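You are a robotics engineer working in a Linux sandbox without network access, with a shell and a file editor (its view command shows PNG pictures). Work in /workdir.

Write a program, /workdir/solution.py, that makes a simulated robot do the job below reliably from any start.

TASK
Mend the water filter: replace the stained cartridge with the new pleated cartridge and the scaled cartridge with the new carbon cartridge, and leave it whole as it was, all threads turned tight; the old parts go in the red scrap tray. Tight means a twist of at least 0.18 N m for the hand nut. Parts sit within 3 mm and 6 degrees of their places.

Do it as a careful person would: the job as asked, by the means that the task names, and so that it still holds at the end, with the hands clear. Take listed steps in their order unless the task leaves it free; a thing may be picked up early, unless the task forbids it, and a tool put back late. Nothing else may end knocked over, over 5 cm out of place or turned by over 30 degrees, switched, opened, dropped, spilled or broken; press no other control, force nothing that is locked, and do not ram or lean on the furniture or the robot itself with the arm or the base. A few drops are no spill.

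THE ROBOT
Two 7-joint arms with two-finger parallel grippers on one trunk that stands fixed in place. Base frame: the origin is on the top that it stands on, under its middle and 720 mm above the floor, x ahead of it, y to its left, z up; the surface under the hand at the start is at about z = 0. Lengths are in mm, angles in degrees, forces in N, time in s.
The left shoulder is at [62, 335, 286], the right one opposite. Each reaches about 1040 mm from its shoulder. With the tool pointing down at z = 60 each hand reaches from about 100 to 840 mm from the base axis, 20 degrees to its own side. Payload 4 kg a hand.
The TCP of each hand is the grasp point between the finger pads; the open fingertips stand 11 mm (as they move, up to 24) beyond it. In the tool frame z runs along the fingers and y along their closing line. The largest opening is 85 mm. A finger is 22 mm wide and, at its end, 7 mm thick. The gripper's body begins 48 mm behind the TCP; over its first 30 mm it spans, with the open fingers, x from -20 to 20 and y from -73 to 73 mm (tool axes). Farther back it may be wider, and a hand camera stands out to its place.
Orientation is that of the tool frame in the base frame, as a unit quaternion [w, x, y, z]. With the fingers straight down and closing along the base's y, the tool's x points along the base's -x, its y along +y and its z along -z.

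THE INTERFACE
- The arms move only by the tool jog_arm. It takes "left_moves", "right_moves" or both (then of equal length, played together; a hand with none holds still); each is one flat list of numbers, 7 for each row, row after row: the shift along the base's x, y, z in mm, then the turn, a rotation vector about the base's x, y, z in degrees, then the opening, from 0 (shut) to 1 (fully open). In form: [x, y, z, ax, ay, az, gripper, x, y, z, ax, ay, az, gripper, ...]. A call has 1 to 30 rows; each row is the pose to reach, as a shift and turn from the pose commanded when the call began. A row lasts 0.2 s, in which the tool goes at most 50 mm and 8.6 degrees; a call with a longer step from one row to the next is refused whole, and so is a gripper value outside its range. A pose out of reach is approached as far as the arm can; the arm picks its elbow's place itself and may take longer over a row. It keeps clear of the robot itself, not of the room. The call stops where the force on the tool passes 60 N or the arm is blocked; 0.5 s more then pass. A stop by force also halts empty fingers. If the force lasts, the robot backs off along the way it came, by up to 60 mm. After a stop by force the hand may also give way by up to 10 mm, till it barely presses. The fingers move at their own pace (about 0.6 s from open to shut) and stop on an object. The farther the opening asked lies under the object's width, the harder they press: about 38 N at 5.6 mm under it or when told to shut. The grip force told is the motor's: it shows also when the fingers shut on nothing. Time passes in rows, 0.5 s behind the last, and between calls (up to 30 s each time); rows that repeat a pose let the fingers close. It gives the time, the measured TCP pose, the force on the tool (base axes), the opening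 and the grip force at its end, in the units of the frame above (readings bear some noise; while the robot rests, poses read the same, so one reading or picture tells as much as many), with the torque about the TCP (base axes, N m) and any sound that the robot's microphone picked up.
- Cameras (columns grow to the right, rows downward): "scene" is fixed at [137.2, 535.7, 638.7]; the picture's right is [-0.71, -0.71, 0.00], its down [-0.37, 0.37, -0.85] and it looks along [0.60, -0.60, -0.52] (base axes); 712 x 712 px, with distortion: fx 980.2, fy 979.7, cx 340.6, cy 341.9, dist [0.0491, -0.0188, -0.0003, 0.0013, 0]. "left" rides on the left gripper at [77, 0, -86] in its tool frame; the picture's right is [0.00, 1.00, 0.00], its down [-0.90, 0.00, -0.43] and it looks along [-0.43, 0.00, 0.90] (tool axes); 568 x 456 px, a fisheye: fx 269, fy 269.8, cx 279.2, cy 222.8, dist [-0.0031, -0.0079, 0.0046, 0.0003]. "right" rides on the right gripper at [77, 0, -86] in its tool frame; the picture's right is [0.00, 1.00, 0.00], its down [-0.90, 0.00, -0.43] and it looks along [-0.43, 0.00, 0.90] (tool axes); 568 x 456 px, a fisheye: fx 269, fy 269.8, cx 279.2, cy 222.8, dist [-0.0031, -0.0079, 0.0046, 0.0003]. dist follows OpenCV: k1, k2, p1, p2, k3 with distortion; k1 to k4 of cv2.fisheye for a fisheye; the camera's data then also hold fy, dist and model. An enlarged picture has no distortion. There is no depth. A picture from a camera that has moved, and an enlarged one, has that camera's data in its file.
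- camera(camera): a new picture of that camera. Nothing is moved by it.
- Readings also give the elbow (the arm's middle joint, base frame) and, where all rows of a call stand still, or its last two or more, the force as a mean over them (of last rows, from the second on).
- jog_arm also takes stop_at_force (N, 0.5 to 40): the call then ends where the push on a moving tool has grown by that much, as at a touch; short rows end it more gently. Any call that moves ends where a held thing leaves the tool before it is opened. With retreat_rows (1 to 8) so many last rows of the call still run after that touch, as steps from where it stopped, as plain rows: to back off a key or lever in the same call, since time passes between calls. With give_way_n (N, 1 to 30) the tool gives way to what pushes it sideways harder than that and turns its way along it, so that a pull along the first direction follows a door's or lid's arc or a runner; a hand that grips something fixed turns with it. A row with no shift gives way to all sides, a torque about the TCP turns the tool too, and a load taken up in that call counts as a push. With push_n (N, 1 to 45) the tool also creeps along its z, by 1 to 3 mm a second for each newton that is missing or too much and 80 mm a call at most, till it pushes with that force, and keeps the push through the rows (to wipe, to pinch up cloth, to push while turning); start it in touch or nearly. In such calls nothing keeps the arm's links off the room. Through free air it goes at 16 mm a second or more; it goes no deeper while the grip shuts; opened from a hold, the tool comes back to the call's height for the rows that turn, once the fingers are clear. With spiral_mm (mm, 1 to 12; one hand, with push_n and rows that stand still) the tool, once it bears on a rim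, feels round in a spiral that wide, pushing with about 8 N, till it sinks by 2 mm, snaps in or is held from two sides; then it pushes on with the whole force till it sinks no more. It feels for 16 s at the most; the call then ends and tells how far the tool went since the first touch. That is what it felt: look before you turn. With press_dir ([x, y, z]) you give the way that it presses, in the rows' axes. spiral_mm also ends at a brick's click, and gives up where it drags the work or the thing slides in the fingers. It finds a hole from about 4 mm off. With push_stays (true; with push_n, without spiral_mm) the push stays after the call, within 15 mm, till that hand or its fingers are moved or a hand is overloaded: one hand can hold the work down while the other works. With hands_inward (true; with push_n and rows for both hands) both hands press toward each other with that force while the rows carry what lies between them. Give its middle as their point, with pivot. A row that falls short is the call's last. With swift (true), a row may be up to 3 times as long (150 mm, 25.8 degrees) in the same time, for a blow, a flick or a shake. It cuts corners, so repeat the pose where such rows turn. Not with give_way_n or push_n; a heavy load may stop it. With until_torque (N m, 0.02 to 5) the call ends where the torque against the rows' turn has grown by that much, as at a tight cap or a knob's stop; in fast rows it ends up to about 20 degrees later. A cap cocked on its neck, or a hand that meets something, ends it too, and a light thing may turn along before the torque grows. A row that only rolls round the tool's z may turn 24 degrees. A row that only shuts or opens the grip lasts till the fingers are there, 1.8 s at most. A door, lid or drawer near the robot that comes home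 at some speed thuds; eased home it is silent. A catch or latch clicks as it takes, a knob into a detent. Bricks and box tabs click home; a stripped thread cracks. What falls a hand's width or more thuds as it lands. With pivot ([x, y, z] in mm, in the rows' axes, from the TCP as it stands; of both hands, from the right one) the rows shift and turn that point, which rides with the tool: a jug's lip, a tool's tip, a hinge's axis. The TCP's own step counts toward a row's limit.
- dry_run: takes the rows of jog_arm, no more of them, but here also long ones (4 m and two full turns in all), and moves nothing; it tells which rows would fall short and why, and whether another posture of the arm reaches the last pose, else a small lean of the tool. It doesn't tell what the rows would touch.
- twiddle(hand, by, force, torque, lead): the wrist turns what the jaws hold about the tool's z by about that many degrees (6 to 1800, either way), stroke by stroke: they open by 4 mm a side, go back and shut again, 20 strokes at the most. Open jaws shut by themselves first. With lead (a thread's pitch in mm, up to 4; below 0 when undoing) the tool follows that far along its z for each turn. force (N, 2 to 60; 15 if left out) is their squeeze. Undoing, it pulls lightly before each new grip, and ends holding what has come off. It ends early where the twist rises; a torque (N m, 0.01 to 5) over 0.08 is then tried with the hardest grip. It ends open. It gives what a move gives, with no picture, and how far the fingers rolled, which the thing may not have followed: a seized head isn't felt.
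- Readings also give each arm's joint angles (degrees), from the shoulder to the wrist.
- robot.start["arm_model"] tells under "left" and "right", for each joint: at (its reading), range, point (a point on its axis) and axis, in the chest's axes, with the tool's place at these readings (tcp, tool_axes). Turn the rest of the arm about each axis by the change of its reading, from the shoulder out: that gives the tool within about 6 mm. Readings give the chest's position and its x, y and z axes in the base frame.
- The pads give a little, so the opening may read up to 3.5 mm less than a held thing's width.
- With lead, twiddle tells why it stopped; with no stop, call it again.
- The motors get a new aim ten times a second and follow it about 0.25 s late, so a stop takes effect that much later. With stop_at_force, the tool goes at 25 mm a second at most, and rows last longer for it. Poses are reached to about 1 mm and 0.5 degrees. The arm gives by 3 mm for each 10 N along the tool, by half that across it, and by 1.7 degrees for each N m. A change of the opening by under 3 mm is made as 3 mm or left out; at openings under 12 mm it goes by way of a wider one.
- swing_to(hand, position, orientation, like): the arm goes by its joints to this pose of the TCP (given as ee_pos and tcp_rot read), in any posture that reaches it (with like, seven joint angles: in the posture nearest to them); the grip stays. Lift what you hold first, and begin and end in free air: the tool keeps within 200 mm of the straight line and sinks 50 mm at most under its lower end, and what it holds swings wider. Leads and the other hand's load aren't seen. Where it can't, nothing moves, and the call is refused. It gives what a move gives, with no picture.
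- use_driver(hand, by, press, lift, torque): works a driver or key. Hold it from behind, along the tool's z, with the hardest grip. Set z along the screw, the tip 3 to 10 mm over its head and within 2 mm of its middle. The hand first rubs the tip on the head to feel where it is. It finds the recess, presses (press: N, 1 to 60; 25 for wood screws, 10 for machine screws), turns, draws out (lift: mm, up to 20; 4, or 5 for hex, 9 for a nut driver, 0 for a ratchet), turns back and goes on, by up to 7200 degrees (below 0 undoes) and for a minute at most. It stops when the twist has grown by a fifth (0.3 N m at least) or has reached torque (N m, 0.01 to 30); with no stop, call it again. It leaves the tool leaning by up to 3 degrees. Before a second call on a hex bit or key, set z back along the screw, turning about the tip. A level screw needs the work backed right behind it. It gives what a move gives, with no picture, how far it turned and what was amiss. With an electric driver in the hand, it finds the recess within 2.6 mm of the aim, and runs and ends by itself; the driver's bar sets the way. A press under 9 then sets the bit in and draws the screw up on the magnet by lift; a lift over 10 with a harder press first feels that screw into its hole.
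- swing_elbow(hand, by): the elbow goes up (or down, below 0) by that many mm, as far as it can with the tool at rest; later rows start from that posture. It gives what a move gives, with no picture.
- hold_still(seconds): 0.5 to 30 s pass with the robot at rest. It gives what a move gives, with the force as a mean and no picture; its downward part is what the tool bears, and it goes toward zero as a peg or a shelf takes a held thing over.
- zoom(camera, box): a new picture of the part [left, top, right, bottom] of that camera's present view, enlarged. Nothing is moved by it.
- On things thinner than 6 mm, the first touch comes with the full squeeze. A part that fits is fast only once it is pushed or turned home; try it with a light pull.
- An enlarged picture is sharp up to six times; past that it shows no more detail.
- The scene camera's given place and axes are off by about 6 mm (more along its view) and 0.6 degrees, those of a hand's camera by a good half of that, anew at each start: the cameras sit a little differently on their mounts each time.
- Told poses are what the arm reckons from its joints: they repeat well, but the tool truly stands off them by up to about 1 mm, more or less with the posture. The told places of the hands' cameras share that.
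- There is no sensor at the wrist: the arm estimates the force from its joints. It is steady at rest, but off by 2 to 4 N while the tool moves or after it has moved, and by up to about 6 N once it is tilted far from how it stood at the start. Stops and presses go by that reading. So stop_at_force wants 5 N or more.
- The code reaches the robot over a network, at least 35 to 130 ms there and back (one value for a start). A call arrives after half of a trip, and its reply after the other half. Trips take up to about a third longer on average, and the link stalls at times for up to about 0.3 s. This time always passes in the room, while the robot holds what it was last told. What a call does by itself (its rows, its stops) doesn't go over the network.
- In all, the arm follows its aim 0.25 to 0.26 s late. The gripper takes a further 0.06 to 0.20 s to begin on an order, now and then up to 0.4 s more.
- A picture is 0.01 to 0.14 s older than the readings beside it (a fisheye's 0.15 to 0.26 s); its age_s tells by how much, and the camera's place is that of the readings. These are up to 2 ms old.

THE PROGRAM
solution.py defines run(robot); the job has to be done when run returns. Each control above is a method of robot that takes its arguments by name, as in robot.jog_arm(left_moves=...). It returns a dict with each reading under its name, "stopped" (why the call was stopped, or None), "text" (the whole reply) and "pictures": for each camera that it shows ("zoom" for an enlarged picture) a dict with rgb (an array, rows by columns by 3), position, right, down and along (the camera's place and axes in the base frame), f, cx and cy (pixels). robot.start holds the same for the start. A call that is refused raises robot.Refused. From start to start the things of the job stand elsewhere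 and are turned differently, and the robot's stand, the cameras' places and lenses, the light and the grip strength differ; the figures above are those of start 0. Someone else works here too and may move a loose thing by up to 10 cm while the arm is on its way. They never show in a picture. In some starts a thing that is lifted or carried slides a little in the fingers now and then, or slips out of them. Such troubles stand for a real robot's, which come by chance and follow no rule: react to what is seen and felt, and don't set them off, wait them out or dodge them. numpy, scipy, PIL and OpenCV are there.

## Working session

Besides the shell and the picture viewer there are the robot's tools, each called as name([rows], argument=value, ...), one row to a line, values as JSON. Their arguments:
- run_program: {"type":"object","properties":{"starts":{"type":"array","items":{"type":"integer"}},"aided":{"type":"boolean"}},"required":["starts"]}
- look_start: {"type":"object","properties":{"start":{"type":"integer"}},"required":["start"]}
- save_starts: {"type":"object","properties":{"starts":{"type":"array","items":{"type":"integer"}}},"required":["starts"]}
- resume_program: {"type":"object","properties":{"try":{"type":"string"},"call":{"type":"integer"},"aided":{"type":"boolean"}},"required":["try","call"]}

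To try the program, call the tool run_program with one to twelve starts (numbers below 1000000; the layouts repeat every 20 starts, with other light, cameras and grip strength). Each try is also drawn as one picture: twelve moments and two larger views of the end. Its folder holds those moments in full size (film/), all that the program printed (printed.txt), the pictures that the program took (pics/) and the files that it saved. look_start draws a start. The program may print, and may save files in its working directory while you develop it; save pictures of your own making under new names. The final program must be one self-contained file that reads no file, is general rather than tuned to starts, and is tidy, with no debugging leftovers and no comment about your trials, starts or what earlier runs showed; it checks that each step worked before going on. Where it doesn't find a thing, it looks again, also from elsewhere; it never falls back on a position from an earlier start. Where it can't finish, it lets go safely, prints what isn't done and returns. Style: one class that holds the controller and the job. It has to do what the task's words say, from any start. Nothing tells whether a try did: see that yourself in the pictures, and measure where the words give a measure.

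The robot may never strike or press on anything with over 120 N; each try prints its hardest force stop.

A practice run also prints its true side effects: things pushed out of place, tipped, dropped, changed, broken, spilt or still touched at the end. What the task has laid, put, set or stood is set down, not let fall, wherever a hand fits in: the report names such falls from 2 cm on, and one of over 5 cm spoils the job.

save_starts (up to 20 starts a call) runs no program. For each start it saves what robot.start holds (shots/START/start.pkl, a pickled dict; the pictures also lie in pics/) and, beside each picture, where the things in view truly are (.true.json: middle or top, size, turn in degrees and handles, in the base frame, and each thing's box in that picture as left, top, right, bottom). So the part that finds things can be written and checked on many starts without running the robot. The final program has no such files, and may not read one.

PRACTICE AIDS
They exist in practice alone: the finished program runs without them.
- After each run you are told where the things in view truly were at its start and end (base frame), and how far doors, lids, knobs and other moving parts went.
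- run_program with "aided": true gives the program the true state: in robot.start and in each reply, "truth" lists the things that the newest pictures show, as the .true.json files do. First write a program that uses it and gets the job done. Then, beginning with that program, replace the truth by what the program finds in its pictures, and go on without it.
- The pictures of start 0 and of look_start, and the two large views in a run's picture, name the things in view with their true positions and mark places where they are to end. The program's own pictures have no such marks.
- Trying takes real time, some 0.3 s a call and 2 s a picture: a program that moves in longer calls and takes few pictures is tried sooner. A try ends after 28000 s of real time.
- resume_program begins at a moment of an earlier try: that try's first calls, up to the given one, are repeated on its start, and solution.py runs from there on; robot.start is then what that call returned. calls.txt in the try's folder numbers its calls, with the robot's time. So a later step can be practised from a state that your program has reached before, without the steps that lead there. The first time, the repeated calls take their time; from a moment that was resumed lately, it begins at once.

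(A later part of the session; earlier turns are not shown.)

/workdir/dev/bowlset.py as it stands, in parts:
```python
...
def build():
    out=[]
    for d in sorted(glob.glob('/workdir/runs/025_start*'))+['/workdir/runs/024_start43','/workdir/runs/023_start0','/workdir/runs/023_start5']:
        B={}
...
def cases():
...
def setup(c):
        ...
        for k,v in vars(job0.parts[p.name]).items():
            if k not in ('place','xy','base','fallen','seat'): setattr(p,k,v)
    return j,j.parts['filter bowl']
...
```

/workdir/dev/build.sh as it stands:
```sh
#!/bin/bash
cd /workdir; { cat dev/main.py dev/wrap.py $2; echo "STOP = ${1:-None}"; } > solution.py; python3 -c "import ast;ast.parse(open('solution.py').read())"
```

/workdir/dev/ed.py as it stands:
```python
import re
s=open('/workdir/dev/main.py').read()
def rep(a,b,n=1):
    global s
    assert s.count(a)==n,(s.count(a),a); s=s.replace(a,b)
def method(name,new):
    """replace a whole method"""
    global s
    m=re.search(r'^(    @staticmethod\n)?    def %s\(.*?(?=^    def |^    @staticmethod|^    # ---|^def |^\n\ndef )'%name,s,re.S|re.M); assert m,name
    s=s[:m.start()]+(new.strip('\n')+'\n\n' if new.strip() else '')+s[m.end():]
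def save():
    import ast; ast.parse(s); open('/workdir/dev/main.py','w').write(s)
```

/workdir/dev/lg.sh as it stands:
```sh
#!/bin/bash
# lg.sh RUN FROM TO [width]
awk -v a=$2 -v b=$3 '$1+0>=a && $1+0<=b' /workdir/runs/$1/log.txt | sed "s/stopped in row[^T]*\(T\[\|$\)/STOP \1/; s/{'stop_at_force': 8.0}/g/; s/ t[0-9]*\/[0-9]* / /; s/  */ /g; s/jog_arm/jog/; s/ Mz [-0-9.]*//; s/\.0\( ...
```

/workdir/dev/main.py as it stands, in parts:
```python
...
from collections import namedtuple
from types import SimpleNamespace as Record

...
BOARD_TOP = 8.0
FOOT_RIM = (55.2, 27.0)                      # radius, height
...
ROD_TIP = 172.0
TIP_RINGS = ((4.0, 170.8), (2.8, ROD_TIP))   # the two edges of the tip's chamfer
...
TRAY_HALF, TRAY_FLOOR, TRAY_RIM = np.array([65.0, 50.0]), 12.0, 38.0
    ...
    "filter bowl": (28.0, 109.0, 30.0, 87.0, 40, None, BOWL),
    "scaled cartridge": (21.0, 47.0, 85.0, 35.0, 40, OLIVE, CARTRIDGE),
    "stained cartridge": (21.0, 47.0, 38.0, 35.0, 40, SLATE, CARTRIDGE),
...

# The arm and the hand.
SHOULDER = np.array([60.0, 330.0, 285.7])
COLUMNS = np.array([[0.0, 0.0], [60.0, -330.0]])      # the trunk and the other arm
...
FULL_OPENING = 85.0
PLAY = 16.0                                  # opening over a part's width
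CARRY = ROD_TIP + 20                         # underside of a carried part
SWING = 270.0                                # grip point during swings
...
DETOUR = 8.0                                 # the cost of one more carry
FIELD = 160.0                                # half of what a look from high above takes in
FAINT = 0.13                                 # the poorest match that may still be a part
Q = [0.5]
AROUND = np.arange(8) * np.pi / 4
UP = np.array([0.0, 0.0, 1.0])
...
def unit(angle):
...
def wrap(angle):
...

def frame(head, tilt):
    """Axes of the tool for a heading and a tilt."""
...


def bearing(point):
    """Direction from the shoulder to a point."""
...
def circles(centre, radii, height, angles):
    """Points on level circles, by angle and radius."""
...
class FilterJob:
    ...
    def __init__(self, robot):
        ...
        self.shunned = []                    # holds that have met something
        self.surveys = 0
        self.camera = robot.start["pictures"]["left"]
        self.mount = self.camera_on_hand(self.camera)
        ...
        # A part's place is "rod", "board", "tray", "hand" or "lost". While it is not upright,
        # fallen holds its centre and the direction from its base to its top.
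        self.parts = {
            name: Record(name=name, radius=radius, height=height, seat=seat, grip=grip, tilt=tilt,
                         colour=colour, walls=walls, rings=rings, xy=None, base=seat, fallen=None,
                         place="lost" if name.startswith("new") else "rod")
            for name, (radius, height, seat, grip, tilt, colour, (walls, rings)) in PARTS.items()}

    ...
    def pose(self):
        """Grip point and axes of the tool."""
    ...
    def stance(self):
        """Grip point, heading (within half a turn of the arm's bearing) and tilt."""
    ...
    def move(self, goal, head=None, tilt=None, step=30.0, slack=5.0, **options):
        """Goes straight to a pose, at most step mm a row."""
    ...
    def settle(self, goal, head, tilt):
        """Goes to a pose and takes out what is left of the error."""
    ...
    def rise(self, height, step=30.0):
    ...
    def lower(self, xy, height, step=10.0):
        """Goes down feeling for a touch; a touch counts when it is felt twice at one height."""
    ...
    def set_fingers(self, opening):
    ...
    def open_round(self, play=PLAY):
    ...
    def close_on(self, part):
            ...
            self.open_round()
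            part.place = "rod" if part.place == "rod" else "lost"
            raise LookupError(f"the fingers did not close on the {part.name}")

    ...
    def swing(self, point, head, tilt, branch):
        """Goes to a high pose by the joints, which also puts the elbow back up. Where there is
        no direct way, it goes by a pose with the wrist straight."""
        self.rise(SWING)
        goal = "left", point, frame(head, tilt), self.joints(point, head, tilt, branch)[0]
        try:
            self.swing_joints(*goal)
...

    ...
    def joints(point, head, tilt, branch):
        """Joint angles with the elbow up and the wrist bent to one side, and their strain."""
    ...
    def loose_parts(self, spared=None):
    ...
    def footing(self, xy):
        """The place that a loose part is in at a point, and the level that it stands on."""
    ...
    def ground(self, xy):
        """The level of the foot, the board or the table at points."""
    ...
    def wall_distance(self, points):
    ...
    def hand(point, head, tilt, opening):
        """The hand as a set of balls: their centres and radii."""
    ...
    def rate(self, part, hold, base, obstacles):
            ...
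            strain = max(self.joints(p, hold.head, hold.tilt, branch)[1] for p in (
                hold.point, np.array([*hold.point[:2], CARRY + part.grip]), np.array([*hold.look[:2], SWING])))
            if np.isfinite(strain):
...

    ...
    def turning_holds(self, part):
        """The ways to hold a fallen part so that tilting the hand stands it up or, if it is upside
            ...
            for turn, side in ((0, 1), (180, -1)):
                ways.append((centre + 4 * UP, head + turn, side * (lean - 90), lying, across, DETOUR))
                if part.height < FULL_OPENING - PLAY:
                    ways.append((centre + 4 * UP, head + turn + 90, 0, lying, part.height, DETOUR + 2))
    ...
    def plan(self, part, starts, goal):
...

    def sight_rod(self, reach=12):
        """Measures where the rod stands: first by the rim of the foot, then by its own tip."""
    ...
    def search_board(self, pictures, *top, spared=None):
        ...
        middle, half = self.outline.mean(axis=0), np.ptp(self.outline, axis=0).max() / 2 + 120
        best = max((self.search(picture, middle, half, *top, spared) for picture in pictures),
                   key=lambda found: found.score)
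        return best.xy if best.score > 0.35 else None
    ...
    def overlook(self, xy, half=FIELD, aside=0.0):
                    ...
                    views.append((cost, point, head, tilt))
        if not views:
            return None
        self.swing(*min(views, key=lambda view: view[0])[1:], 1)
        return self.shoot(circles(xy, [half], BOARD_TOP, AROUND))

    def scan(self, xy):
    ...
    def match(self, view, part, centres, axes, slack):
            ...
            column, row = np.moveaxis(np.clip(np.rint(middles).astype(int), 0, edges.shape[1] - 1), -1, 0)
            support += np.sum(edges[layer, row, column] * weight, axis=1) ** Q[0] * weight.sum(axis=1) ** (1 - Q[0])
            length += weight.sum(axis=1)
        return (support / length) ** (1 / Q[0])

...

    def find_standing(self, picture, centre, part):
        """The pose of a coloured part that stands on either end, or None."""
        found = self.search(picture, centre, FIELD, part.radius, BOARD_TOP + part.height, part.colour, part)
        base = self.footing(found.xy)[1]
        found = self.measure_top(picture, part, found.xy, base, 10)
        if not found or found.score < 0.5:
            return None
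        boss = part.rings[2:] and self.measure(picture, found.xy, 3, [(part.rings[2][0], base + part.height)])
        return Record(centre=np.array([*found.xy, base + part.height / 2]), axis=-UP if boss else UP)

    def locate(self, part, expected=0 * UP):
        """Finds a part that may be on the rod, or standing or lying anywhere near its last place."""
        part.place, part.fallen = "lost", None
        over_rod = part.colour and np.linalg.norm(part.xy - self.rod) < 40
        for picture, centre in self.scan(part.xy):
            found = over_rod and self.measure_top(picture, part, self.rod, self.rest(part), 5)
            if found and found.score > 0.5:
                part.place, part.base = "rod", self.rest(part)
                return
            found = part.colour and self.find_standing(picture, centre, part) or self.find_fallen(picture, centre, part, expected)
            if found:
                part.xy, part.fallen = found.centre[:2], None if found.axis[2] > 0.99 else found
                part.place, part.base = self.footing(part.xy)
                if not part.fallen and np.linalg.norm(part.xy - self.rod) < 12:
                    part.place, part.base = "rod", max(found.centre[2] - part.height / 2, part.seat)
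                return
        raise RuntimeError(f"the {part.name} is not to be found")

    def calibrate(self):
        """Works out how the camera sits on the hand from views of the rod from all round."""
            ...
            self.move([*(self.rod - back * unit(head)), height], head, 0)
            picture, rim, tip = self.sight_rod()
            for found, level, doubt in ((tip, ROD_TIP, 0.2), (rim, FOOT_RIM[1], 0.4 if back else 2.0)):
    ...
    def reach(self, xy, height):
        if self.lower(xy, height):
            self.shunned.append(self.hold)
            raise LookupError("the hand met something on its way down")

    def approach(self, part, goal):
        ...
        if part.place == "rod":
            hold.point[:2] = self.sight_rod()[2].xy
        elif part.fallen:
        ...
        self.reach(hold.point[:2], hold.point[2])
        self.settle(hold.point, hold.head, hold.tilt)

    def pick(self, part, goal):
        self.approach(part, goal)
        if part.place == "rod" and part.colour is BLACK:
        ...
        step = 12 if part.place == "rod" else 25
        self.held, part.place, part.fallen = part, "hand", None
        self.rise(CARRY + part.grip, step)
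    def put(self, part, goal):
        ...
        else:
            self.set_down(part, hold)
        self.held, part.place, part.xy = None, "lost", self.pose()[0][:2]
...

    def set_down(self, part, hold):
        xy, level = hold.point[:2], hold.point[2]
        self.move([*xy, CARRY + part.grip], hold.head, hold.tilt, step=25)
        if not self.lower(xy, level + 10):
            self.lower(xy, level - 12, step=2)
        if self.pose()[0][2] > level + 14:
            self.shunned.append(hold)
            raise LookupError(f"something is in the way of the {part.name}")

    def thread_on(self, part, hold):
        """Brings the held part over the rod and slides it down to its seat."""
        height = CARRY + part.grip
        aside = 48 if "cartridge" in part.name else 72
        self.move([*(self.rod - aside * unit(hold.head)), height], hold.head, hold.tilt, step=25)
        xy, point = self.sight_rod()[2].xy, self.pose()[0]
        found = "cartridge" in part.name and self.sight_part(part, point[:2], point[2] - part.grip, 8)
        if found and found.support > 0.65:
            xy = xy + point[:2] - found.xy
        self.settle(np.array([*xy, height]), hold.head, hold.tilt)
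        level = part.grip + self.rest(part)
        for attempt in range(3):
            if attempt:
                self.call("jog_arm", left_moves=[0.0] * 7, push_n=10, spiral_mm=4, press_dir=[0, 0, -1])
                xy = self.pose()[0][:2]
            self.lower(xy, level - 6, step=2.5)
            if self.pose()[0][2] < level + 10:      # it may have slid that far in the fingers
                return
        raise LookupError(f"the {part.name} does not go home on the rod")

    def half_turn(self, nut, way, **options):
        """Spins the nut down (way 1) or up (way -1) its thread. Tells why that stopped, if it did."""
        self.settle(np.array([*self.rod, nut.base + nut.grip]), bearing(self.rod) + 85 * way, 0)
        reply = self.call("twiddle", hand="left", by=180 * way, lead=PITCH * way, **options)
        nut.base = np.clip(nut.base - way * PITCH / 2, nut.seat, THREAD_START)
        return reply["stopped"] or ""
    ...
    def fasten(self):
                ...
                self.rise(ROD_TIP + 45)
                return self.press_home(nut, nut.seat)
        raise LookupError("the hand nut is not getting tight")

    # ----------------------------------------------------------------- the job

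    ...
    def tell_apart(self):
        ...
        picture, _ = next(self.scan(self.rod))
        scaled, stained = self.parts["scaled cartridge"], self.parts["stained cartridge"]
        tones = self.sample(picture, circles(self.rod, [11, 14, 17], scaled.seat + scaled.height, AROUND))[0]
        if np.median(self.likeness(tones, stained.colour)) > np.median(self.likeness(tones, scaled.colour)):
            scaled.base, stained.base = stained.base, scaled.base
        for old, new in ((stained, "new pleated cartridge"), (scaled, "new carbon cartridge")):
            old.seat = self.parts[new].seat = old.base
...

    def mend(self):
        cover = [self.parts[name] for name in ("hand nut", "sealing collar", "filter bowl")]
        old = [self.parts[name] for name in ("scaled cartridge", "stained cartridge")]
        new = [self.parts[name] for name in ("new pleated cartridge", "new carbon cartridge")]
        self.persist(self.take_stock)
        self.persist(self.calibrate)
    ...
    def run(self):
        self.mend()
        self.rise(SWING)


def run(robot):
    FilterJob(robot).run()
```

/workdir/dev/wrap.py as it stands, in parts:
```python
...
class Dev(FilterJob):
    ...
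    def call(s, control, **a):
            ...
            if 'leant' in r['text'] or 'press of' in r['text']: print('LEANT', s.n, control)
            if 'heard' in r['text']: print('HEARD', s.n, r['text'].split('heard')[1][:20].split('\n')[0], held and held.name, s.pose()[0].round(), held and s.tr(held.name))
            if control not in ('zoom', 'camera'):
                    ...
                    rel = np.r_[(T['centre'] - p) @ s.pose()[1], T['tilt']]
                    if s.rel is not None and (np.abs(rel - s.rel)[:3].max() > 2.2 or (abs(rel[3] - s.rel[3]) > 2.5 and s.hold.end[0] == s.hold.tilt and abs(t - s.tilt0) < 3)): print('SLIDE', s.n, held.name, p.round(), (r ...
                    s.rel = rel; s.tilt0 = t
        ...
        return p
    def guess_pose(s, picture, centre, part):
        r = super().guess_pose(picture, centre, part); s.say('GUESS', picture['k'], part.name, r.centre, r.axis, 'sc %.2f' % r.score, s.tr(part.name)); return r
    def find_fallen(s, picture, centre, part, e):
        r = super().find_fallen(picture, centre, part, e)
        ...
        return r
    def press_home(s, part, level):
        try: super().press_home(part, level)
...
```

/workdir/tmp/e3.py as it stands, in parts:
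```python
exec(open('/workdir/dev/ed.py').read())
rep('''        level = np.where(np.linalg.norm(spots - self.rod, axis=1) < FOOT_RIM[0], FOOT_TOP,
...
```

View /workdir/tmp/m.png

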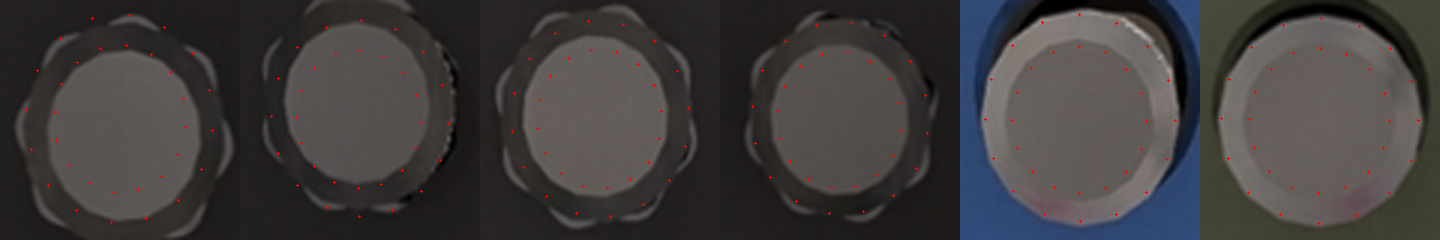

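```bash
cd /workdir && cat > tmp/e4.py <<'EOF'
exec(open('/workdir/dev/ed.py').read())
rep("Q = [0.5]\n","")
rep("support += np.sum(edges[layer, row, column] * weight, axis=1) ** Q[0] * weight.sum(axis=1) ** (1 - Q[0])",
    "support += np.sum(edges[layer, row, column] * weight, axis=1) ** 0.25 * weight.sum(axis=1) ** 0.75")
rep("** (1 / Q[0])","** 4")
method('sight_rod','''
    def sight_foot(self, reach=12):
        """Takes an enlarged picture of the filter and measures the rim of its foot."""
        picture = self.shoot([circles(self.rod, [FOOT_RIM[0] + reach], FOOT_RIM[1], AROUND),
                              circles(self.rod, [4 + reach], ROD_TIP, AROUND)])
        rim = self.measure(picture, self.rod, reach, [FOOT_RIM])
        if not rim:
            raise LookupError("the filter is not where it was")
        return picture, rim

    def sight_rod(self):
        """Measures where the rod stands: first by the rim of the foot, then by its own tip."""
        picture, rim = self.sight_foot()
        tip = self.measure(picture, rim.xy, 3.5, TIP_RINGS)
        if not tip:
            raise LookupError("the tip of the rod is not to be seen")
        self.rod = tip.xy
        return self.rod
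''')
rep("self.sight_rod()[2].xy","self.sight_rod()",3)
method('calibrate','''
    def fit_lens(self, sightings):
        """Fits the camera's mount and the rod's place to rings (radius, height) that were seen."""
        def misfit(values):
            errors = [values[:3] / 4, values[3:6] / 0.4]
            for picture, (radius, level), pixels, doubt in sightings:
                model = self.project(picture, circles(values[6:], [radius], level, AROUND[::2]), values[:6])[0]
                errors.append((model - pixels).ravel() * (picture["position"][2] - level) / picture["f"] / doubt)
            return np.concatenate(errors)

        fit = least_squares(misfit, [*self.lens, *self.rod], loss="soft_l1")
        self.lens, self.rod = fit.x[:6], fit.x[6:]

    def calibrate(self):
        """Works out how the camera sits on the hand from views of the filter from all round."""
        def sighting(picture, ring, found, doubt):
            points = circles(found.xy, [found.radius], ring[1], AROUND[::2])
            return picture, ring, self.project(picture, points)[0], doubt

        rims, tips = [], []
        for turn, back, height in ((0, 70, 260), (-100, 70, 215), (100, 70, 215), (0, 70, 215), (0, 0, 215)):
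            head = bearing(self.rod) + turn
            self.move([*(self.rod - back * unit(head)), height], head, 0)
            picture, rim = self.sight_foot(18)
            rims.append(sighting(picture, FOOT_RIM, rim, 0.8 if back else 4.0))
        self.fit_lens(rims)
        for picture, *_ in rims:
            tip = self.measure(picture, self.rod, 5, TIP_RINGS)
            tips += [sighting(picture, TIP_RINGS[0], tip, 0.4)] if tip else []
        if len(tips) < 4:
            raise LookupError("the tip of the rod is not to be seen")
        self.fit_lens(rims + tips)
''')
save()
EOF
python3 tmp/e4.py; cat > tmp/t_cal.py <<'EOF'
import sys; sys.path.insert(0,'/workdir/dev')
from offline import *
for d in sorted(glob.glob('runs/025_start*'))+sorted(glob.glob('runs/024_start*')):
    L=pickle.load(open(d+'/log.pkl','rb')); fs=files(d); j=job(int(d.split('start')[1]))
    rims=[r for r in L if r['kind']=='measure' and r['rings'][0][0]==55.2]
    first=[r for r in rims if not r['lens'].any()][-5:]; later=[r for r in rims if r['lens'].any()][:8]
    pics=[load(fs[r['k']-1]) for r in first]; j.rod=first[0]['guess']; j.move=lambda *a,**k:0; j.shoot=lambda *a:pics.pop(0)
    sup=[]; m=j.measure
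    def meas(*a):
        r=m(*a); sup.append(r.support if r else 0); return r
    j.measure=meas; j.calibrate(); j.measure=m
    out=[]
    for lens in (later[0]['lens'],j.lens.copy()):
        j.lens=lens; E=[]
        for r in later:
            pic=load(fs[r['k']-1]); rim=m(pic,r['guess'],12,[FOOT_RIM]); tip=m(pic,rim.xy,3.5,TIP_RINGS)
            E.append([np.linalg.norm(tip.xy-r['T']['water filter foot']['centre'][:2]),np.linalg.norm(tip.xy-rim.xy)])
        out.append(np.mean(E,0))
    print(d[14:],np.array(sup[5:]),'old',later[0]['lens'][:3],out[0],'new',j.lens[:3],out[1])
EOF
python3 tmp/t_cal.py
```

```text
40 [0.84 0.85 0.87 0.82 0.65] old [ 1.5  -2.27 -0.22] [0.64 0.44] new [ 1.49 -2.26 -0.09] [0.65 0.44]
42 [0.81 0.82 0.93 0.85 0.57] old [ 0.03  1.84 -7.62] [1.37 0.43] new [ 0.17  1.84 -7.67] [1.45 0.36]
44 [0.81 0.86 0.87 0.85 0.62] old [-4.18  1.63 -3.26] [0.75 0.17] new [-4.2   1.62 -3.26] [0.76 0.18]
45 [0.85 0.79 0.84 0.82 0.62] old [-0.05  0.76  4.09] [0.71 0.29] new [-0.06  0.75  4.09] [0.73 0.32]
46 [0.86 0.84 0.86 0.89 0.57] old [-3.72  1.65  0.46] [1.31 0.17] new [-3.8   1.61  0.52] [1.33 0.24]
47 [0.8  0.8  0.86 0.8  0.58] old [ 3.41 -0.77  4.46] [0.7  0.11] new [ 3.46 -0.65  4.25] [0.66 0.12]
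48 [0.85 0.85 0.8  0.84 0.57] old [1.98 3.32 0.35] [0.92 0.19] new [1.87 3.35 0.33] [0.93 0.08]
49 [0.79 0.84 0.83 0.82 0.58] old [ 0.34  2.44 -1.25] [1.2  0.57] new [ 0.34  2.4  -1.14] [1.21 0.62]
50 [0.79 0.86 0.87 0.85 0.55] old [ 2.84 -1.45  0.41] [1.23 0.31] new [ 2.93 -1.53  0.56] [1.18 0.3 ]
51 [0.83 0.82 0.83 0.84 0.57] old [-1.46 -0.19  5.15] [1.54 0.36] new [-1.45 -0.26  5.21] [1.53 0.43]
55 [0.83 0.88 0.91 0.87 0.59] old [ 0.42 -1.73 -3.15] [1.17 0.13] new [ 0.51 -1.73 -3.1 ] [1.22 0.17]
56 [0.85 0.82 0.85 0.82 0.62] old [ 3.43 -0.56  6.49] [1.63 0.62] new [ 3.83 -1.58 10.74] [0.95 0.12]
41 [0.9  0.85 0.85 0.84 0.56] old [ 2.93  1.16 -0.95] [1.25 0.35] new [ 2.96  1.17 -0.97] [1.26 0.35]
43 [0.8  0.77 0.79 0.82 0.62] old [0.16 0.79 4.45] [0.96 0.13] new [0.2  0.86 4.3 ] [0.92 0.21]
```

```bash
cd /workdir && for d in runs/021_* runs/016_* runs/020_*; do echo -n "${d#runs/}: "; grep "SEATED" $d/log.txt | sed 's/^[0-9]* SEATED //; s/new //; s/ cartridge//; s/T\[[^]]*\] //; s/ yaw.*//; s/\.0//g; s/filter //; s/sealing //; s/hand //' | grep "collar\|bowl" | tr '\n' '|'; echo; done; dev/lg.sh 024_start41 296 317 175 | grep -v MEASURE
```

```text
021_start21: 
021_start23: bowl 30.2 z[30, 140] tilt1|collar 136.7 z[136, 155] tilt5|
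021_start25: 
021_start27: bowl 30.3 z[30, 140] tilt1|collar 134.6 z[135, 150] tilt0|
021_start29: bowl 30.7 z[30, 139] tilt0|collar 135.1 z[135, 150] tilt0|
021_start30: bowl 30.3 z[30, 139] tilt0|collar 134.7 z[135, 151] tilt1|
021_start32: bowl 30.5 z[30, 140] tilt0|collar 134.9 z[135, 150] tilt0|
021_start35: bowl 30 z[30, 139] tilt0|collar 134.4 z[135, 150] tilt0|
021_start36: bowl 30.3 z[30, 139] tilt0|collar 134.7 z[135, 150] tilt0|
021_start37: bowl 30.3 z[30, 139] tilt0|collar 134.7 z[135, 150] tilt0|
021_start38: bowl 30.6 z[30, 139] tilt0|collar 134 z[135, 150] tilt0|
021_start6: bowl 29.9 z[30, 140] tilt0|collar 134.9 z[135, 150] tilt0|
016_start0: 
016_start1: 
016_start10: 
016_start12: 
016_start17: 
016_start2: 
016_start3: 
016_start4: 
016_start5: 
016_start6: 
016_start8: 
016_start9: 
020_start23: 
296 ROD [640.74 14.4 ] T[640, 15] z[8, 172] tilt0 yaw-180.0
297 jog [640.9 13.5 211.7] h-28 t-0.1 F [1.4, 0.9, -0.4] op 38.9 J [27 56 -5 33 4 91 -2] T[640, 15] z[191, 207] tilt1 yaw169.0
298 jog [640.6 14.8 211.8] h-29 t-0.1 F [1, 0.2, -0.6] op 38.9 J [27 56 -5 34 4 91 -1] T[640, 16] z[192, 207] tilt1 yaw168.0
299 jog g [640.5 14. 159.2] h-29 t-0.1 F [1.4, 0.8, -0.7] op 38.9 J [27 56 -5 41 5 82 -2] T[640, 15] z[139, 154] tilt1 yaw168.0
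300 jog g [641. 14. 159.1] h-29 t0.2 F [1.7, 0.7, 0.6] op 38.9 J [27 56 -5 42 5 82 -2] STOP T[640, 15] z[139, 154] tilt1 yaw168.0
301 jog [641.1 13.9 161.8] h-29 t0.2 F [2.2, 0.3, -1.2] op 38.9 J [27 56 -5 42 4 82 -2] T[641, 15] z[142, 157] tilt1 yaw168.0
302 jog g [640.8 14.6 158.9] h-29 t0.1 F [0.9, 0.8, 0.4] op 38.9 J [27 56 -5 42 4 82 -2] STOP T[640, 15] z[139, 154] tilt1 yaw168.0
302 SEATED sealing collar 138.9 T[640, 15] z[139, 154] tilt1 yaw168.0
303 jog [640.8 14.6 158.8] h-29 t0.1 F [1.2, 0.7, 0.1] op 55.9 J [27 56 -5 42 4 82 -2] 
304 jog [640.7 14.3 212.3] h-29 t0.1 F [0.5, 0.6, 1.8] op 55.9 J [27 56 -5 34 4 91 -1] 
305 jog [578.8 47.8 211.7] h-28 t-0.1 F [1.5, -0.1, -0.4] op 55.9 J [25 43 -6 60 4 78 -2] 
306 ROD [640.69 13.8 ] T[640, 15] z[8, 172] tilt0 yaw-180.0
307 jog [641.8 14. 211.1] h-28 t-0.1 F [-0.3, 2.1, 0.7] op 55.9 J [27 56 -5 33 4 91 -2] 
308 jog [640.9 13.1 211.6] h-28 t-0.0 F [-0.2, 1.7, 0.7] op 55.9 J [27 56 -5 33 4 91 -2] 
309 jog [641.3 14.4 212.3] h-28 t-0.0 F [0.3, 1.7, -0.8] op 55.9 J [27 56 -5 33 4 91 -2] 
310 jog [640.5 13.8 211.9] h-28 t-0.2 F [-0.1, 1.6, -0.4] op 55.9 J [27 56 -5 33 4 92 -2] 
311 jog [640.5 13.8 211.9] h-28 t-0.2 F [0.1, 1.7, -0.5] op 24.0 J [27 56 -5 33 4 92 -2] 
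312 jog g [640.7 14.2 180.1] h-28 t-0.1 F [1.5, 1.2, 0.4] op 24.0 J [27 56 -5 38 4 86 -2] 
313 jog g [641.3 13.6 170.5] h-28 t-0.1 F [1.6, 0.1, 1.1] op 24.0 J [27 56 -5 40 4 84 -2] STOP 
314 jog [641. 13.6 173.8] h-28 t-0.0 F [1.1, 0.8, 0.5] op 24.0 J [27 56 -5 39 4 85 -2] 
315 jog g [641. 13.8 170.7] h-28 t-0.3 F [0.6, 0, 2] op 24.0 J [27 56 -5 39 4 85 -2] STOP 
316 jog [641.1 13.3 211.5] h-28 t-0.1 F [2.7, 0.3, -0.1] op 24.0 J [27 56 -5 33 4 91 -2] 
317 jog [641.1 13.3 211.4] h-28 t-0.1 F [2.7, 0.4, -0.2] op 55.9 J [27 56 -5 33 4 91 -2] 
317 PRESSED sealing collar 4.7 T[641, 15] z[135, 156] tilt7 yaw167.0
317 RECOVER
```

```bash
cd /workdir && cat > tmp/e5.py <<'EOF'
exec(open('/workdir/dev/ed.py').read())
# carrying height
rep("CARRY = ROD_TIP + 20                         # underside of a carried part","CARRY = ROD_TIP + 20                         # a carried part stays above this, less its slide")
rep('''                         colour=colour, walls=walls, rings=rings, xy=None, base=seat, fallen=None,
''','''                         colour=colour, walls=walls, rings=rings, aloft=CARRY + max(height, grip),
                         xy=None, base=seat, fallen=None, missed=[],
''')
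s=s.replace("CARRY + part.grip","part.aloft")
rep('''        # fallen holds its centre and the direction from its base to its top.
''','''        # fallen holds its centre and the direction from its base to its top. Where the fingers
        # have closed on it in vain is noted in missed.
''')
rep("FAINT = 0.13                                 # the poorest match that may still be a part","FAINT, CLEAR = 0.14, 0.195                   # matches that may be a part, and that surely are")
rep("        return (support / length) ** 4\n",'''        misses = sum(np.linalg.norm(centres[:, :2] - xy, axis=1) < 30 for xy in part.missed)
        return (support / length) ** 4 * 0.75 ** misses
''')
rep('''            part.place = "rod" if part.place == "rod" else "lost"
''','''            part.missed.append(part.xy)
            part.place = "rod" if part.place == "rod" and part.colour else "lost"
''')
rep('''self.held, part.place, part.fallen = part, "hand", None''','''self.held, part.place, part.fallen, part.missed = part, "hand", None, []''')
# holds
rep('''                ways.append((centre + 4 * UP, head + turn, side * (lean - 90), lying, across, DETOUR))
''','''                for offset in (0, -40, 40) if part.height > 100 else (0,):
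                    ways.append((centre + offset * top + 4 * UP, head + turn, side * (lean - 90), lying, across,
                                 DETOUR + abs(offset) / 20))
''')
# looking
rep('''        if not views:
            return None
        self.swing(*min(views, key=lambda view: view[0])[1:], 1)
        return self.shoot(circles(xy, [half], BOARD_TOP, AROUND))
''','''        for _, point, head, tilt in sorted(views, key=lambda view: view[0])[:3]:
            with suppress(LookupError):
                self.swing(point, head, tilt, 1)
                return self.shoot(circles(xy, [half], BOARD_TOP, AROUND))
        return None
''')
rep("from types import","from contextlib import suppress\nfrom types import")
method('guess_pose','''
    def guess_poses(self, picture, centre, part):
        """The two best fits to one picture of a part that lies, leans or stands about."""
        view = self.edge_view(picture, centre, FIELD + part.height, part)
        steps = np.arange(-FIELD, FIELD + 1, 5)
        spots = centre + np.dstack(np.meshgrid(steps, steps)).reshape(-1, 2)
        for taken in [other.xy for other in self.loose_parts(part) if not other.fallen] + [self.rod]:
            spots = spots[np.linalg.norm(spots - taken, axis=1) > part.radius + 5]
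        leans = [frame(head, 90)[:, 2] for head in range(0, 180, 10)]
        leans += [frame(head, 130)[:, 2] for head in range(0, 360, 15)]
        sets = [(np.c_[spots, self.ground(spots) + self.stature(part, axis)], axis)
                for axis in leans + [UP] * (not part.colour)]
        if not part.colour:
            sets.append((np.array([[*self.rod, z + part.height / 2] for z in np.arange(part.seat, ROD_TIP, 4)]), UP))
        sets = [(centres, np.tile(axis, (len(centres), 1))) for centres, axis in sets]
        scores = np.concatenate([self.match(view, part, *poses, 5) for poses in sets])
        centres, axes = map(np.vstack, zip(*sets))
        scores *= self.wall_distance(centres) > 10
        for _ in range(2):
            fit = max((self.refine([view], part, centres[i], axes[i]) for i in np.argsort(-scores)[:8]), key=by_score)
            if fit.score > FAINT:
                yield fit
            scores *= np.linalg.norm(centres[:, :2] - fit.centre[:2], axis=1) > 20 + part.height / 2
''')
method('find_fallen','''
    def confirm(self, picture, part, guess, expected):
        """A part's pose from views of it from two more sides. Of its two ends, the one
        that is expected to be its top has the benefit of the doubt."""
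        xy, half = guess.centre[:2], 50 + part.height / 2
        way = guess.axis[:2] if abs(guess.axis[2]) < 0.9 else unit(bearing(xy) + 90)
        pictures = [self.overlook(xy, half + 20, side * 200 * way / np.linalg.norm(way)) for side in (-1, 1)]
        views = [self.edge_view(each, xy, 2 * half, part) for each in [picture, *pictures] if each]
        fits = [self.refine(views, part, guess.centre, end * guess.axis) for end in (1, -1)]
        found = max(fits, key=lambda fit: fit.score * (1 + 0.05 * fit.axis @ expected))
        if not part.rings[2:] and found.axis[2] < 0:
            found.axis *= -1
        return found
''')
method('find_standing','''
    def find_standing(self, picture, centre, part):
        """The pose of a coloured part that sits on the rod or stands on either end, or None."""
        if np.linalg.norm(part.xy - self.rod) < 40:
            base = self.rest(part)
            found = self.measure_top(picture, part, self.rod, base, 5)
            if found and found.score > 0.5:
                return Record(centre=np.array([*self.rod, base + part.height / 2]), axis=UP, score=found.score)
        found = self.search(picture, centre, FIELD, part.radius, BOARD_TOP + part.height, part.colour, part)
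        base = self.footing(found.xy)[1]
        found = self.measure_top(picture, part, found.xy, base, 10)
        if not found or found.score < 0.5:
            return None
        boss = part.rings[2:] and self.measure(picture, found.xy, 3, [(part.rings[2][0], base + part.height)])
        return Record(centre=np.array([*found.xy, base + part.height / 2]), axis=-UP if boss else UP,
                      score=found.score)

    def sightings(self, part, expected):
        """Poses that a part may have, from near its last place outward."""
        for picture, centre in self.scan(part.xy):
            standing = part.colour and self.find_standing(picture, centre, part)
            if standing:
                yield standing
            for guess in self.guess_poses(picture, centre, part):
                yield self.confirm(picture, part, guess, expected)
''')
method('locate','''
    def locate(self, part, expected=0 * UP):
        """Finds a part that may be on the rod, or standing or lying anywhere near its last place."""
        part.place, part.fallen = "lost", None
        found = Record(score=0.0)
        for sighting in self.sightings(part, expected):
            found = max(found, sighting, key=by_score)
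            if found.score > CLEAR:
                break
        if found.score < FAINT:
            raise RuntimeError(f"the {part.name} is not to be found")
        part.xy, part.fallen = found.centre[:2], None if found.axis[2] > 0.99 else found
        part.place, part.base = self.footing(part.xy)
        if not part.fallen and np.linalg.norm(part.xy - self.rod) < 12:
            part.place, part.base = "rod", max(found.centre[2] - part.height / 2, part.seat)
''')
rep('''def frame(head''','''def by_score(found):
    return found.score


def frame(head''')
rep('''        best = max((self.search(picture, middle, half, *top, spared) for picture in pictures),
                   key=lambda found: found.score)''','''        best = max((self.search(picture, middle, half, *top, spared) for picture in pictures), key=by_score)''')
# approach
rep('''            self.shunned.append(self.hold)
            raise LookupError("the hand met''','''            raise LookupError("the hand met''')
rep('''        self.rise(SWING)
        self.open_round()
''','''        self.shunned.append(hold)      # unless the fingers get there
        self.rise(SWING)
        self.open_round()
''')
rep('''        self.settle(hold.point, hold.head, hold.tilt)

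''','''        self.settle(hold.point, hold.head, hold.tilt)
        self.shunned.pop()

''')
rep('''        self.rise(part.aloft, step)''','''        self.rise(part.aloft, step)
        self.blocked = 0.0''')
rep('''        self.surveys = 0
''','''        self.blocked = 0.0                   # how far over the ground the held part last touched
        self.surveys = 0
''')
method('set_down','''
    def set_down(self, part, hold):
        """Lowers the held part till it touches. A touch that comes early by the same height
        at two places shows that the part has slid that far in the fingers."""
        xy, level = hold.point[:2], hold.point[2]
        near = [top for x, y, radius, top in map(self.bulk, self.loose_parts())
                if np.linalg.norm(xy - [x, y]) < radius + 150]
        self.shunned.append(hold)      # unless the part gets there
        self.move([*xy, part.aloft], hold.head, hold.tilt, step=25)
        self.move([*xy, max([TRAY_RIM + 15, *near]) + 15 + max(part.grip, hold.end.grip)], step=25)
        if not self.lower(xy, level + 10):
            self.lower(xy, level - 12, step=2)
        before, self.blocked = self.blocked, self.pose()[0][2] - level
        if self.blocked > 14 and abs(self.blocked - before) > 3:
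            raise LookupError(f"something is in the way of the {part.name}")
        self.shunned.pop()
''')
a=s.index("        level = part.grip + self.rest(part)\n"); b=s.index("    def half_turn")
s=s[:a]+'''        level = part.grip + self.rest(part)
        self.lower(xy, level - 6, step=2.5)
        for angle in (0, 180, 90, 270):
            height = self.pose()[0][2]
            if height < level + 2:
                return
            if height < level + 10:      # on the edge of its seat, unless it has slid in the fingers
                self.move([*(xy + 1.2 * unit(angle)), height + 2])
            else:
                self.call("jog_arm", left_moves=[0.0] * 7, push_n=10, spiral_mm=4, press_dir=[0, 0, -1])
            self.lower(self.pose()[0][:2], level - 6, step=2.5)
        if self.pose()[0][2] > level + 10:
            raise LookupError(f"the {part.name} does not go home on the rod")

'''+s[b:]
rep('''        height = part.aloft
        aside = 48 if "cartridge" in part.name else 72
        self.move([*(self.rod - aside * unit(hold.head)), height], hold.head, hold.tilt, step=25)''','''        aside = 52 if "cartridge" in part.name else 80
        self.move([*(self.rod - aside * unit(hold.head)), part.aloft], hold.head, hold.tilt, step=25)''')
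rep('''        self.settle(np.array([*xy, height]), hold.head, hold.tilt)
        level''','''        self.settle(np.array([*xy, part.aloft]), hold.head, hold.tilt)
        level''')
method('recover','''
    def withdraw(self):
        """Puts down what the hand holds and lifts the hand clear."""
        if self.held:
            self.put(self.held, "board")
        if self.now["left_opening"] < 45:
            self.set_fingers(55)
        try:
            self.rise(SWING)
        except LookupError:      # the wrist is at its limit
            self.move([*self.pose()[0][:2], SWING], tilt=10, slack=60)

    def recover(self):
        """Empties the hand and finds again what may have been moved or dropped."""
        self.withdraw()
        if self.rod is not None:
            self.locate_filter()
            for part in self.parts.values():
                if part.place == "lost":
                    self.locate(part)
''')
save()
w=open('/workdir/dev/wrap.py').read()
a=w.index('    def guess_pose('); b=w.index('    def press_home')
w=w[:a]+'''    def confirm(s, picture, part, g, e):
        s.say('GUESS', picture['k'], part.name, g.centre, g.axis, 'sc %.2f' % g.score, s.tr(part.name))
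        r = super().confirm(picture, part, g, e); s.say('FALLEN', part.name, r.centre, r.axis, 'sc %.2f' % r.score, s.tr(part.name)); return r
'''+w[b:]
open('/workdir/dev/wrap.py','w').write(w)
EOF
python3 tmp/e5.py; sed -i 's/j.guess_pose(pic,v\[.centre.\],p)/next(j.guess_poses(pic,v["centre"],p),Record(centre=np.zeros(3),score=0))/' tmp/det.py
sed -i "s/if k not in ('place','xy','base','fallen','seat')/if k not in ('place','xy','base','fallen','seat')/" dev/bowlset.py
cat > tmp/t_op.py <<'EOF'
import sys; sys.path.insert(0,'/workdir/dev')
from bowlset import *
for j,p,rs in episodes('/workdir/runs/023_start5'):
    t=rs[0]['T'].get(p.name)
    if p.colour and len(rs)>1:
        pics=[load(r['file']) for r in rs]; gs=list(j.guess_poses(pics[0],rs[0]['centre'],p)); q=pics[1:]; j.overlook=lambda *a:q.pop(0)
        f=j.confirm(pics[0],p,gs[0],0*UP); views=[j.edge_view(x,f.centre[:2],150,p) for x in pics]
        print(p.name,t['centre'],[(g.centre.round(),round(g.score,2)) for g in gs],f.centre.round(1),f.axis,round(f.score,2),'rev %.2f'%j.refine(views,p,f.centre,-f.axis).score)
for i,c in enumerate(cases()):
    if c['tilt']<30: continue
    j,p=setup(c); j.room=mock(int(c['run'].split('start')[1])).room
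    p.xy=c['centre'][:2]; p.fallen=Record(centre=c['centre'],axis=c['axis']/np.linalg.norm(c['axis'])); p.place,p.base=j.footing(p.xy)
    try: a,b=j.plan(p,j.turning_holds(p),'board'); print(i,'%.0f'%a.cost,end=' | ')
    except RuntimeError: print(i,'NONE',end=' | ')
EOF
export OMP_NUM_THREADS=1; python3 tmp/t_op.py | sed 's/array//g; s/np.float64//g'; grep -h "TOPEND.*\(collar\|nut\)" runs/023_start5/log.txt | cut -c1-150;  cat tmp/t_plan.py | head -30
```

```text
new pleated cartridge [279.0, -99.0, 29.0] [(([ 280., -103.,   29.]), (0.51)), (([ 213., -167.,   39.]), (0.24))] [ 279.9 -101.1   28.4] [0.81 0.58 0.01] 0.41 rev 0.40
sealing collar [403.0, 128.0, 28.0] [(([403., 122.,  25.]), (0.54)), (([306., 136.,  25.]), (0.23))] [403.2 126.9  26.4] [-0.26 -0.97  0.01] 0.5 rev 0.50
hand nut [398.0, -88.0, 26.0] [(([398., -90.,  26.]), (0.39)), (([286., -24.,  24.]), (0.25))] [398.8 -89.7  25.6] [-0.78 -0.62  0.  ] 0.4 rev 0.38
new carbon cartridge [240.0, -364.0, 21.0] [(([ 240., -366.,   20.]), (0.52)), (([ 214., -164.,   29.]), (0.27))] [ 240.7 -367.    18.4] [-0.01 -1.    0.02] 0.48 rev 0.49
new carbon cartridge [212.0, -229.0, 29.0] [(([ 213., -231.,   28.]), (0.54)), (([ 186., -124.,   28.]), (0.37))] [ 213.1 -231.3   28. ] [0.5  0.87 0.  ] 0.51 rev 0.51
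1 3 | 3 2 | 5 11 | 6 0 | 8 1 | 10 2 | 12 11 | 13 1 | 16 9 | 17 2 | 18 1 | 19 9 | 20 1 | 22 2 | 24 2 | 26 13 | 28 1 | 29 1 | 32 2 | 34 2 | 37 2 | 40 2 | 41 11 | 42 2 | 43 8 | 44 2 | 46 3 | 48 2 | 50 12 | 53 11 | 54 9 | 56 1 | 58 8 | 250 TOPEND sealing collar [402.76 124.52  26.34] [-0.26 -0.97  0.02] sc 0.78 3 [0.43 0.37] T[403.0, 128.0] z[6.0, 50.0] tilt90 yaw166.0
import sys; sys.path.insert(0,'dev')
from offline import *
steps = [("hand nut", "board"), ("sealing collar", "board"), ("filter bowl", "board"),("scaled cartridge", "tray"), ("stained cartridge", "tray"),("new pleated cartridge", "rod"), ("new carbon cartridge", "rod"),("filter bowl", "rod"), ("sealing collar", "rod"), ("hand nut", "rod")]
for s in range(20):
    j=mock(s); t=time.time(); out=[]; new=[p.xy.astype(int).tolist() for p in j.parts.values() if p.place=='board']; park=[]
    for n,g in steps:
        p=j.parts[n]
        if p.place=='rod': p.xy=j.rod
        try: a,b=j.plan(p,j.holds(p,p.place,p.xy,p.base,Grip(p.tilt,p.grip,2*p.radius,False)),g)
        except RuntimeError as e: print(s,e); break
        out.append('%.1f'%max(a.cost,b.cost)); p.xy,p.base,p.place=b.point[:2],b.point[2]-p.grip,g
        if g=='board': park.append(p.xy.astype(int).tolist())
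    print(s,' '.join(out),'new',new,'park',park,'%.1fs'%(time.time()-t))
```

```bash
cd /workdir && cat > tmp/e6.py <<'EOF'
exec(open('/workdir/dev/ed.py').read())
rep("FAINT, CLEAR = 0.14, 0.195 ","FAINT, CLEAR = 0.25, 0.35  ")
rep("        return (support / length) ** 4 * 0.75 ** misses\n","        return (support / length) ** 4 * 0.75 ** misses * (1 if part.colour else 1.8)      # glass shows faintly\n")
a=s.index("    def mend(self):"); b=s.index("def run(robot)")
s=s[:a]+'''    def work_off(self, steps):
        """Does the steps in their order, noting all the while which of them are still to do."""
        self.undone = [words for words, *_ in steps] + self.undone
        for _, step, *arguments in steps:
            self.persist(step, *arguments)
            self.undone.pop(0)

    def mend(self):
        cover = [self.parts[name] for name in ("hand nut", "sealing collar", "filter bowl")]
        old = [self.parts[name] for name in ("scaled cartridge", "stained cartridge")]
        new = [self.parts[name] for name in ("new pleated cartridge", "new carbon cartridge")]
        self.persist(self.take_stock)
        self.persist(self.calibrate)
        for part in cover:
            self.persist(self.bring, part, "board")
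        self.persist(self.tell_apart)
        for part in sorted(old, key=lambda part: -part.seat):
            self.persist(self.bring, part, "tray")
        for part in sorted(new, key=lambda part: part.seat) + cover[::-1]:
            self.persist(self.bring, part, "rod")
        self.persist(self.fasten)
        for part in old:
            self.persist(self.locate, part)
            self.persist(self.bring, part, "tray")

    def let_go(self):
        """Frees the hand after the job has been given up, without letting anything fall."""
        for _ in range(3):
            with suppress(LookupError, RuntimeError):
                return self.withdraw()
        with suppress(LookupError):
            self.lower(self.pose()[0][:2], 10)
        self.held = None
        with suppress(LookupError):
            self.set_fingers(FULL_OPENING)
            self.withdraw()

    def undone(self):
        """What is still missing for the job to be done."""
        missing = [f"the {name} is not {'in the tray' if name.startswith(OLD) else 'in its place'}"
                   for name, part in self.parts.items() if part.place != ("tray" if name.startswith(OLD) else "rod")]
        return missing + ["the hand nut has not been tightened"] * (not self.tight)

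    def run(self):
        try:
            self.mend()
            print("The filter is mended.")
        except RuntimeError as trouble:
            self.let_go()
            print(f"Giving up: {trouble}. Not done: {'; '.join(self.undone()) or 'the last check'}.")
        self.let_go()


'''+s[b:]
method('work_off','')
method('undone','''
    def undone(self):
        """What is still missing for the job to be done."""
        missing = [f"the {name} is not in the tray" for name in OLD if self.parts[name].place != "tray"]
        missing += [f"the {name} is not in its place" for name in NEW + COVER if self.parts[name].place != "rod"]
        return missing + ["the hand nut has not been tightened"] * (not self.tight)
''')
rep('''        cover = [self.parts[name] for name in ("hand nut", "sealing collar", "filter bowl")]
        old = [self.parts[name] for name in ("scaled cartridge", "stained cartridge")]
        new = [self.parts[name] for name in ("new pleated cartridge", "new carbon cartridge")]
''','''        cover, old, new = ([self.parts[name] for name in names] for names in (COVER, OLD, NEW))
''')
rep('''
# The arm and the hand.''','''COVER = "hand nut", "sealing collar", "filter bowl"
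OLD = "stained cartridge", "scaled cartridge"
NEW = "new pleated cartridge", "new carbon cartridge"

# The arm and the hand.''')
rep('''        scaled, stained = self.parts["scaled cartridge"], self.parts["stained cartridge"]
''','''        stained, scaled = (self.parts[name] for name in OLD)
''')
rep('''for old, new in ((stained, "new pleated cartridge"), (scaled, "new carbon cartridge")):''','''for old, new in zip((stained, scaled), NEW):''')
rep('''place="lost" if name.startswith("new") else "rod")''','''place="lost" if name in NEW else "rod")''')
rep('''                return self.press_home(nut, nut.seat)
''','''                self.press_home(nut, nut.seat)
                self.tight = True
                return
''')
rep('''        self.surveys = 0
''','''        self.surveys = 0
        self.tight = False
''')
rep('''        try:
            self.mend()
            print("The filter is mended.")
        except RuntimeError as trouble:
            self.let_go()
            print(f"Giving up: {trouble}. Not done: {'; '.join(self.undone()) or 'the last check'}.")
        self.let_go()
''','''        try:
            self.mend()
        except RuntimeError as trouble:
            print(f"Giving up: {trouble}.")
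        finally:
            self.let_go()
        print(f"Not done: {'; '.join(self.undone())}." if self.undone() else "The filter is mended.")
''')
rep('"""Frees the hand after the job has been given up, without letting anything fall."""','"""Leaves the hand empty and clear. What cannot be stood on the board is lowered where it is."""')
save()
EOF
python3 tmp/e6.py; export OMP_NUM_THREADS=1; python3 tmp/t_plan.py | cut -c1-170
cat > dev/drop.py <<'EOF'
class Test(Dev):
    """the whole job, with the fingers opened at a random moment of some carries"""
    DROPS = {"filter bowl": 0.45, "hand nut": 0.3, "sealing collar": 0.3}
    budget = 2; due = None
    def carry(s, *a):
        if s.n > 800: raise RuntimeError('too many calls')
        super().carry(*a)
    def put(s, part, goal):
        upright = s.hold.end.tilt == s.hold.tilt and not s.hold.end.axis
        if s.budget and upright and s.rng.random() < s.DROPS.get(part.name, 0.3):
            s.budget -= 1
            point, head, tilt = s.stance()
            start = Record(point=point, head=head, tilt=tilt, end=s.hold.end, cost=0.0, branch=np.sign(s.now["left_joint angles"][5]))
            start.angles = s.joints(point, head, tilt, start.branch)[0]
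            b = s.plan(part, [start], goal)[1]; k = s.rng.uniform(0.1, 1)
            s.move([*(point + k * (b.point - point))[:2], point[2]], head + k * (b.head - head), tilt + s.rng.uniform(-6, 6), slack=100)
            print('DROP', s.n, part.name, s.pose()[0].round())
            s.held, part.place, part.xy = None, "lost", s.pose()[0][:2]
            s.open_round(6); s.call('hold_still', seconds=2)
            raise LookupError('dropped')
        super().put(part, goal)
    def locate(s, part, *a):
        try: super().locate(part, *a)
        finally:
            t = s.T.get(part.name)
            if part.fallen or part.place == 'lost' or t['tilt'] > 8 or np.linalg.norm(part.xy - t['centre'][:2]) > 5:
                print('  at', s.n, part.name, part.place, part.xy.round(), part.fallen and part.fallen.axis.round(1), 'T', np.round(t['centre']).astype(int), t['tilt'])
EOF
python3 - <<'EOF'
w=open('/workdir/dev/wrap.py').read()
w=w.replace("""            if 'heard' in r['text']: print('HEARD'""","""            if 'heard' in r['text']: s.say('HEARD'""").replace("""print('SLIDE', s.n""","""s.say('SLIDE', s.n""")
open('/workdir/dev/wrap.py','w').write(w)
EOF
cp dev/main.py dev/main_v4.py; dev/build.sh None dev/drop.py
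```

```text
0 1.2 2.2 4.4 1.8 2.8 1.6 1.6 1.5 0.9 0.9 new [[500, 25], [431, 6]] park [[451, -99], [541, 96], [451, 96]] 0.7s
1 1.7 1.7 3.8 1.8 2.8 1.3 1.6 1.6 0.9 0.9 new [[502, -4], [402, -26]] park [[436, -114], [511, 96], [406, 81]] 0.7s
2 1.7 2.5 3.3 1.8 2.8 2.6 1.9 1.5 0.9 0.9 new [[401, -42], [337, -24]] park [[496, -69], [541, 96], [436, 66]] 0.7s
3 1.0 1.1 2.9 3.5 4.1 1.6 1.5 1.8 0.4 0.3 new [[356, -196], [280, -130]] park [[406, -69], [406, 141], [226, -234]] 0.8s
4 1.4 2.8 3.7 1.8 2.8 1.7 1.7 1.3 0.9 0.9 new [[354, -46], [420, 25]] park [[466, -84], [361, 81], [496, 96]] 0.8s
5 1.0 1.1 3.3 3.5 4.1 1.8 1.8 1.8 0.4 0.3 new [[293, -90], [276, -264]] park [[406, -84], [406, 141], [211, -174]] 0.8s
6 1.5 2.2 4.1 1.8 2.8 1.5 1.6 1.6 0.9 0.9 new [[500, 25], [403, -20]] park [[451, -99], [541, 96], [421, 81]] 0.7s
7 1.5 2.2 4.1 1.8 2.8 1.5 1.6 1.6 0.9 0.9 new [[500, 25], [411, -17]] park [[451, -99], [541, 96], [421, 81]] 0.7s
8 1.9 2.0 3.7 1.8 2.8 1.4 1.5 1.6 0.9 0.9 new [[499, 9], [419, -33]] park [[526, 96], [466, -114], [406, 81]] 0.7s
9 1.0 1.1 3.3 3.5 4.1 1.5 1.8 1.8 0.4 0.3 new [[309, -113], [298, -216]] park [[406, -69], [406, 141], [211, -159]] 0.8s
10 1.0 1.1 3.3 3.5 4.1 2.1 1.8 1.6 0.4 0.3 new [[271, -235], [354, -183]] park [[406, -69], [406, 141], [211, -129]] 0.8s
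11 1.8 1.7 3.8 1.8 2.8 1.5 1.6 1.5 0.9 0.9 new [[486, -6], [398, -30]] park [[436, -114], [511, 96], [421, 66]] 0.7s
12 1.1 1.6 3.8 1.7 2.4 1.8 1.6 2.2 0.3 0.3 new [[324, -47], [418, -4]] park [[436, -99], [406, 96], [271, 81]] 0.7s
13 1.9 2.7 3.3 1.8 2.8 1.7 1.7 1.3 0.9 0.9 new [[410, -41], [420, 25]] park [[496, -84], [361, -114], [496, 81]] 0.7s
14 1.8 2.4 3.8 1.8 2.8 1.5 1.3 1.8 0.9 0.9 new [[469, 20], [428, -60]] park [[526, 96], [361, -114], [361, 81]] 0.7s
15 1.0 1.1 2.7 3.5 4.1 1.5 1.7 1.8 0.4 0.3 new [[367, -192], [284, -96]] park [[406, -69], [406, 141], [241, -234]] 0.8s
16 1.0 1.1 4.3 3.5 4.1 1.7 1.8 1.8 0.4 0.3 new [[275, -100], [273, -216]] park [[406, -84], [406, 141], [211, -159]] 0.7s
17 1.0 1.1 3.7 3.5 4.1 2.2 1.7 1.8 0.4 0.3 new [[282, -253], [275, -96]] park [[406, -84], [406, 141], [211, -174]] 0.7s
18 1.0 1.1 3.5 3.5 4.1 1.6 1.8 1.8 0.4 0.3 new [[295, -166], [304, -236]] park [[406, -84], [406, 141], [211, -114]] 0.7s
19 1.0 1.1 3.2 3.5 4.1 2.1 1.8 1.8 0.4 0.3 new [[288, -205], [378, -174]] park [[406, -69], [406, 141], [226, -114]] 0.7s
```

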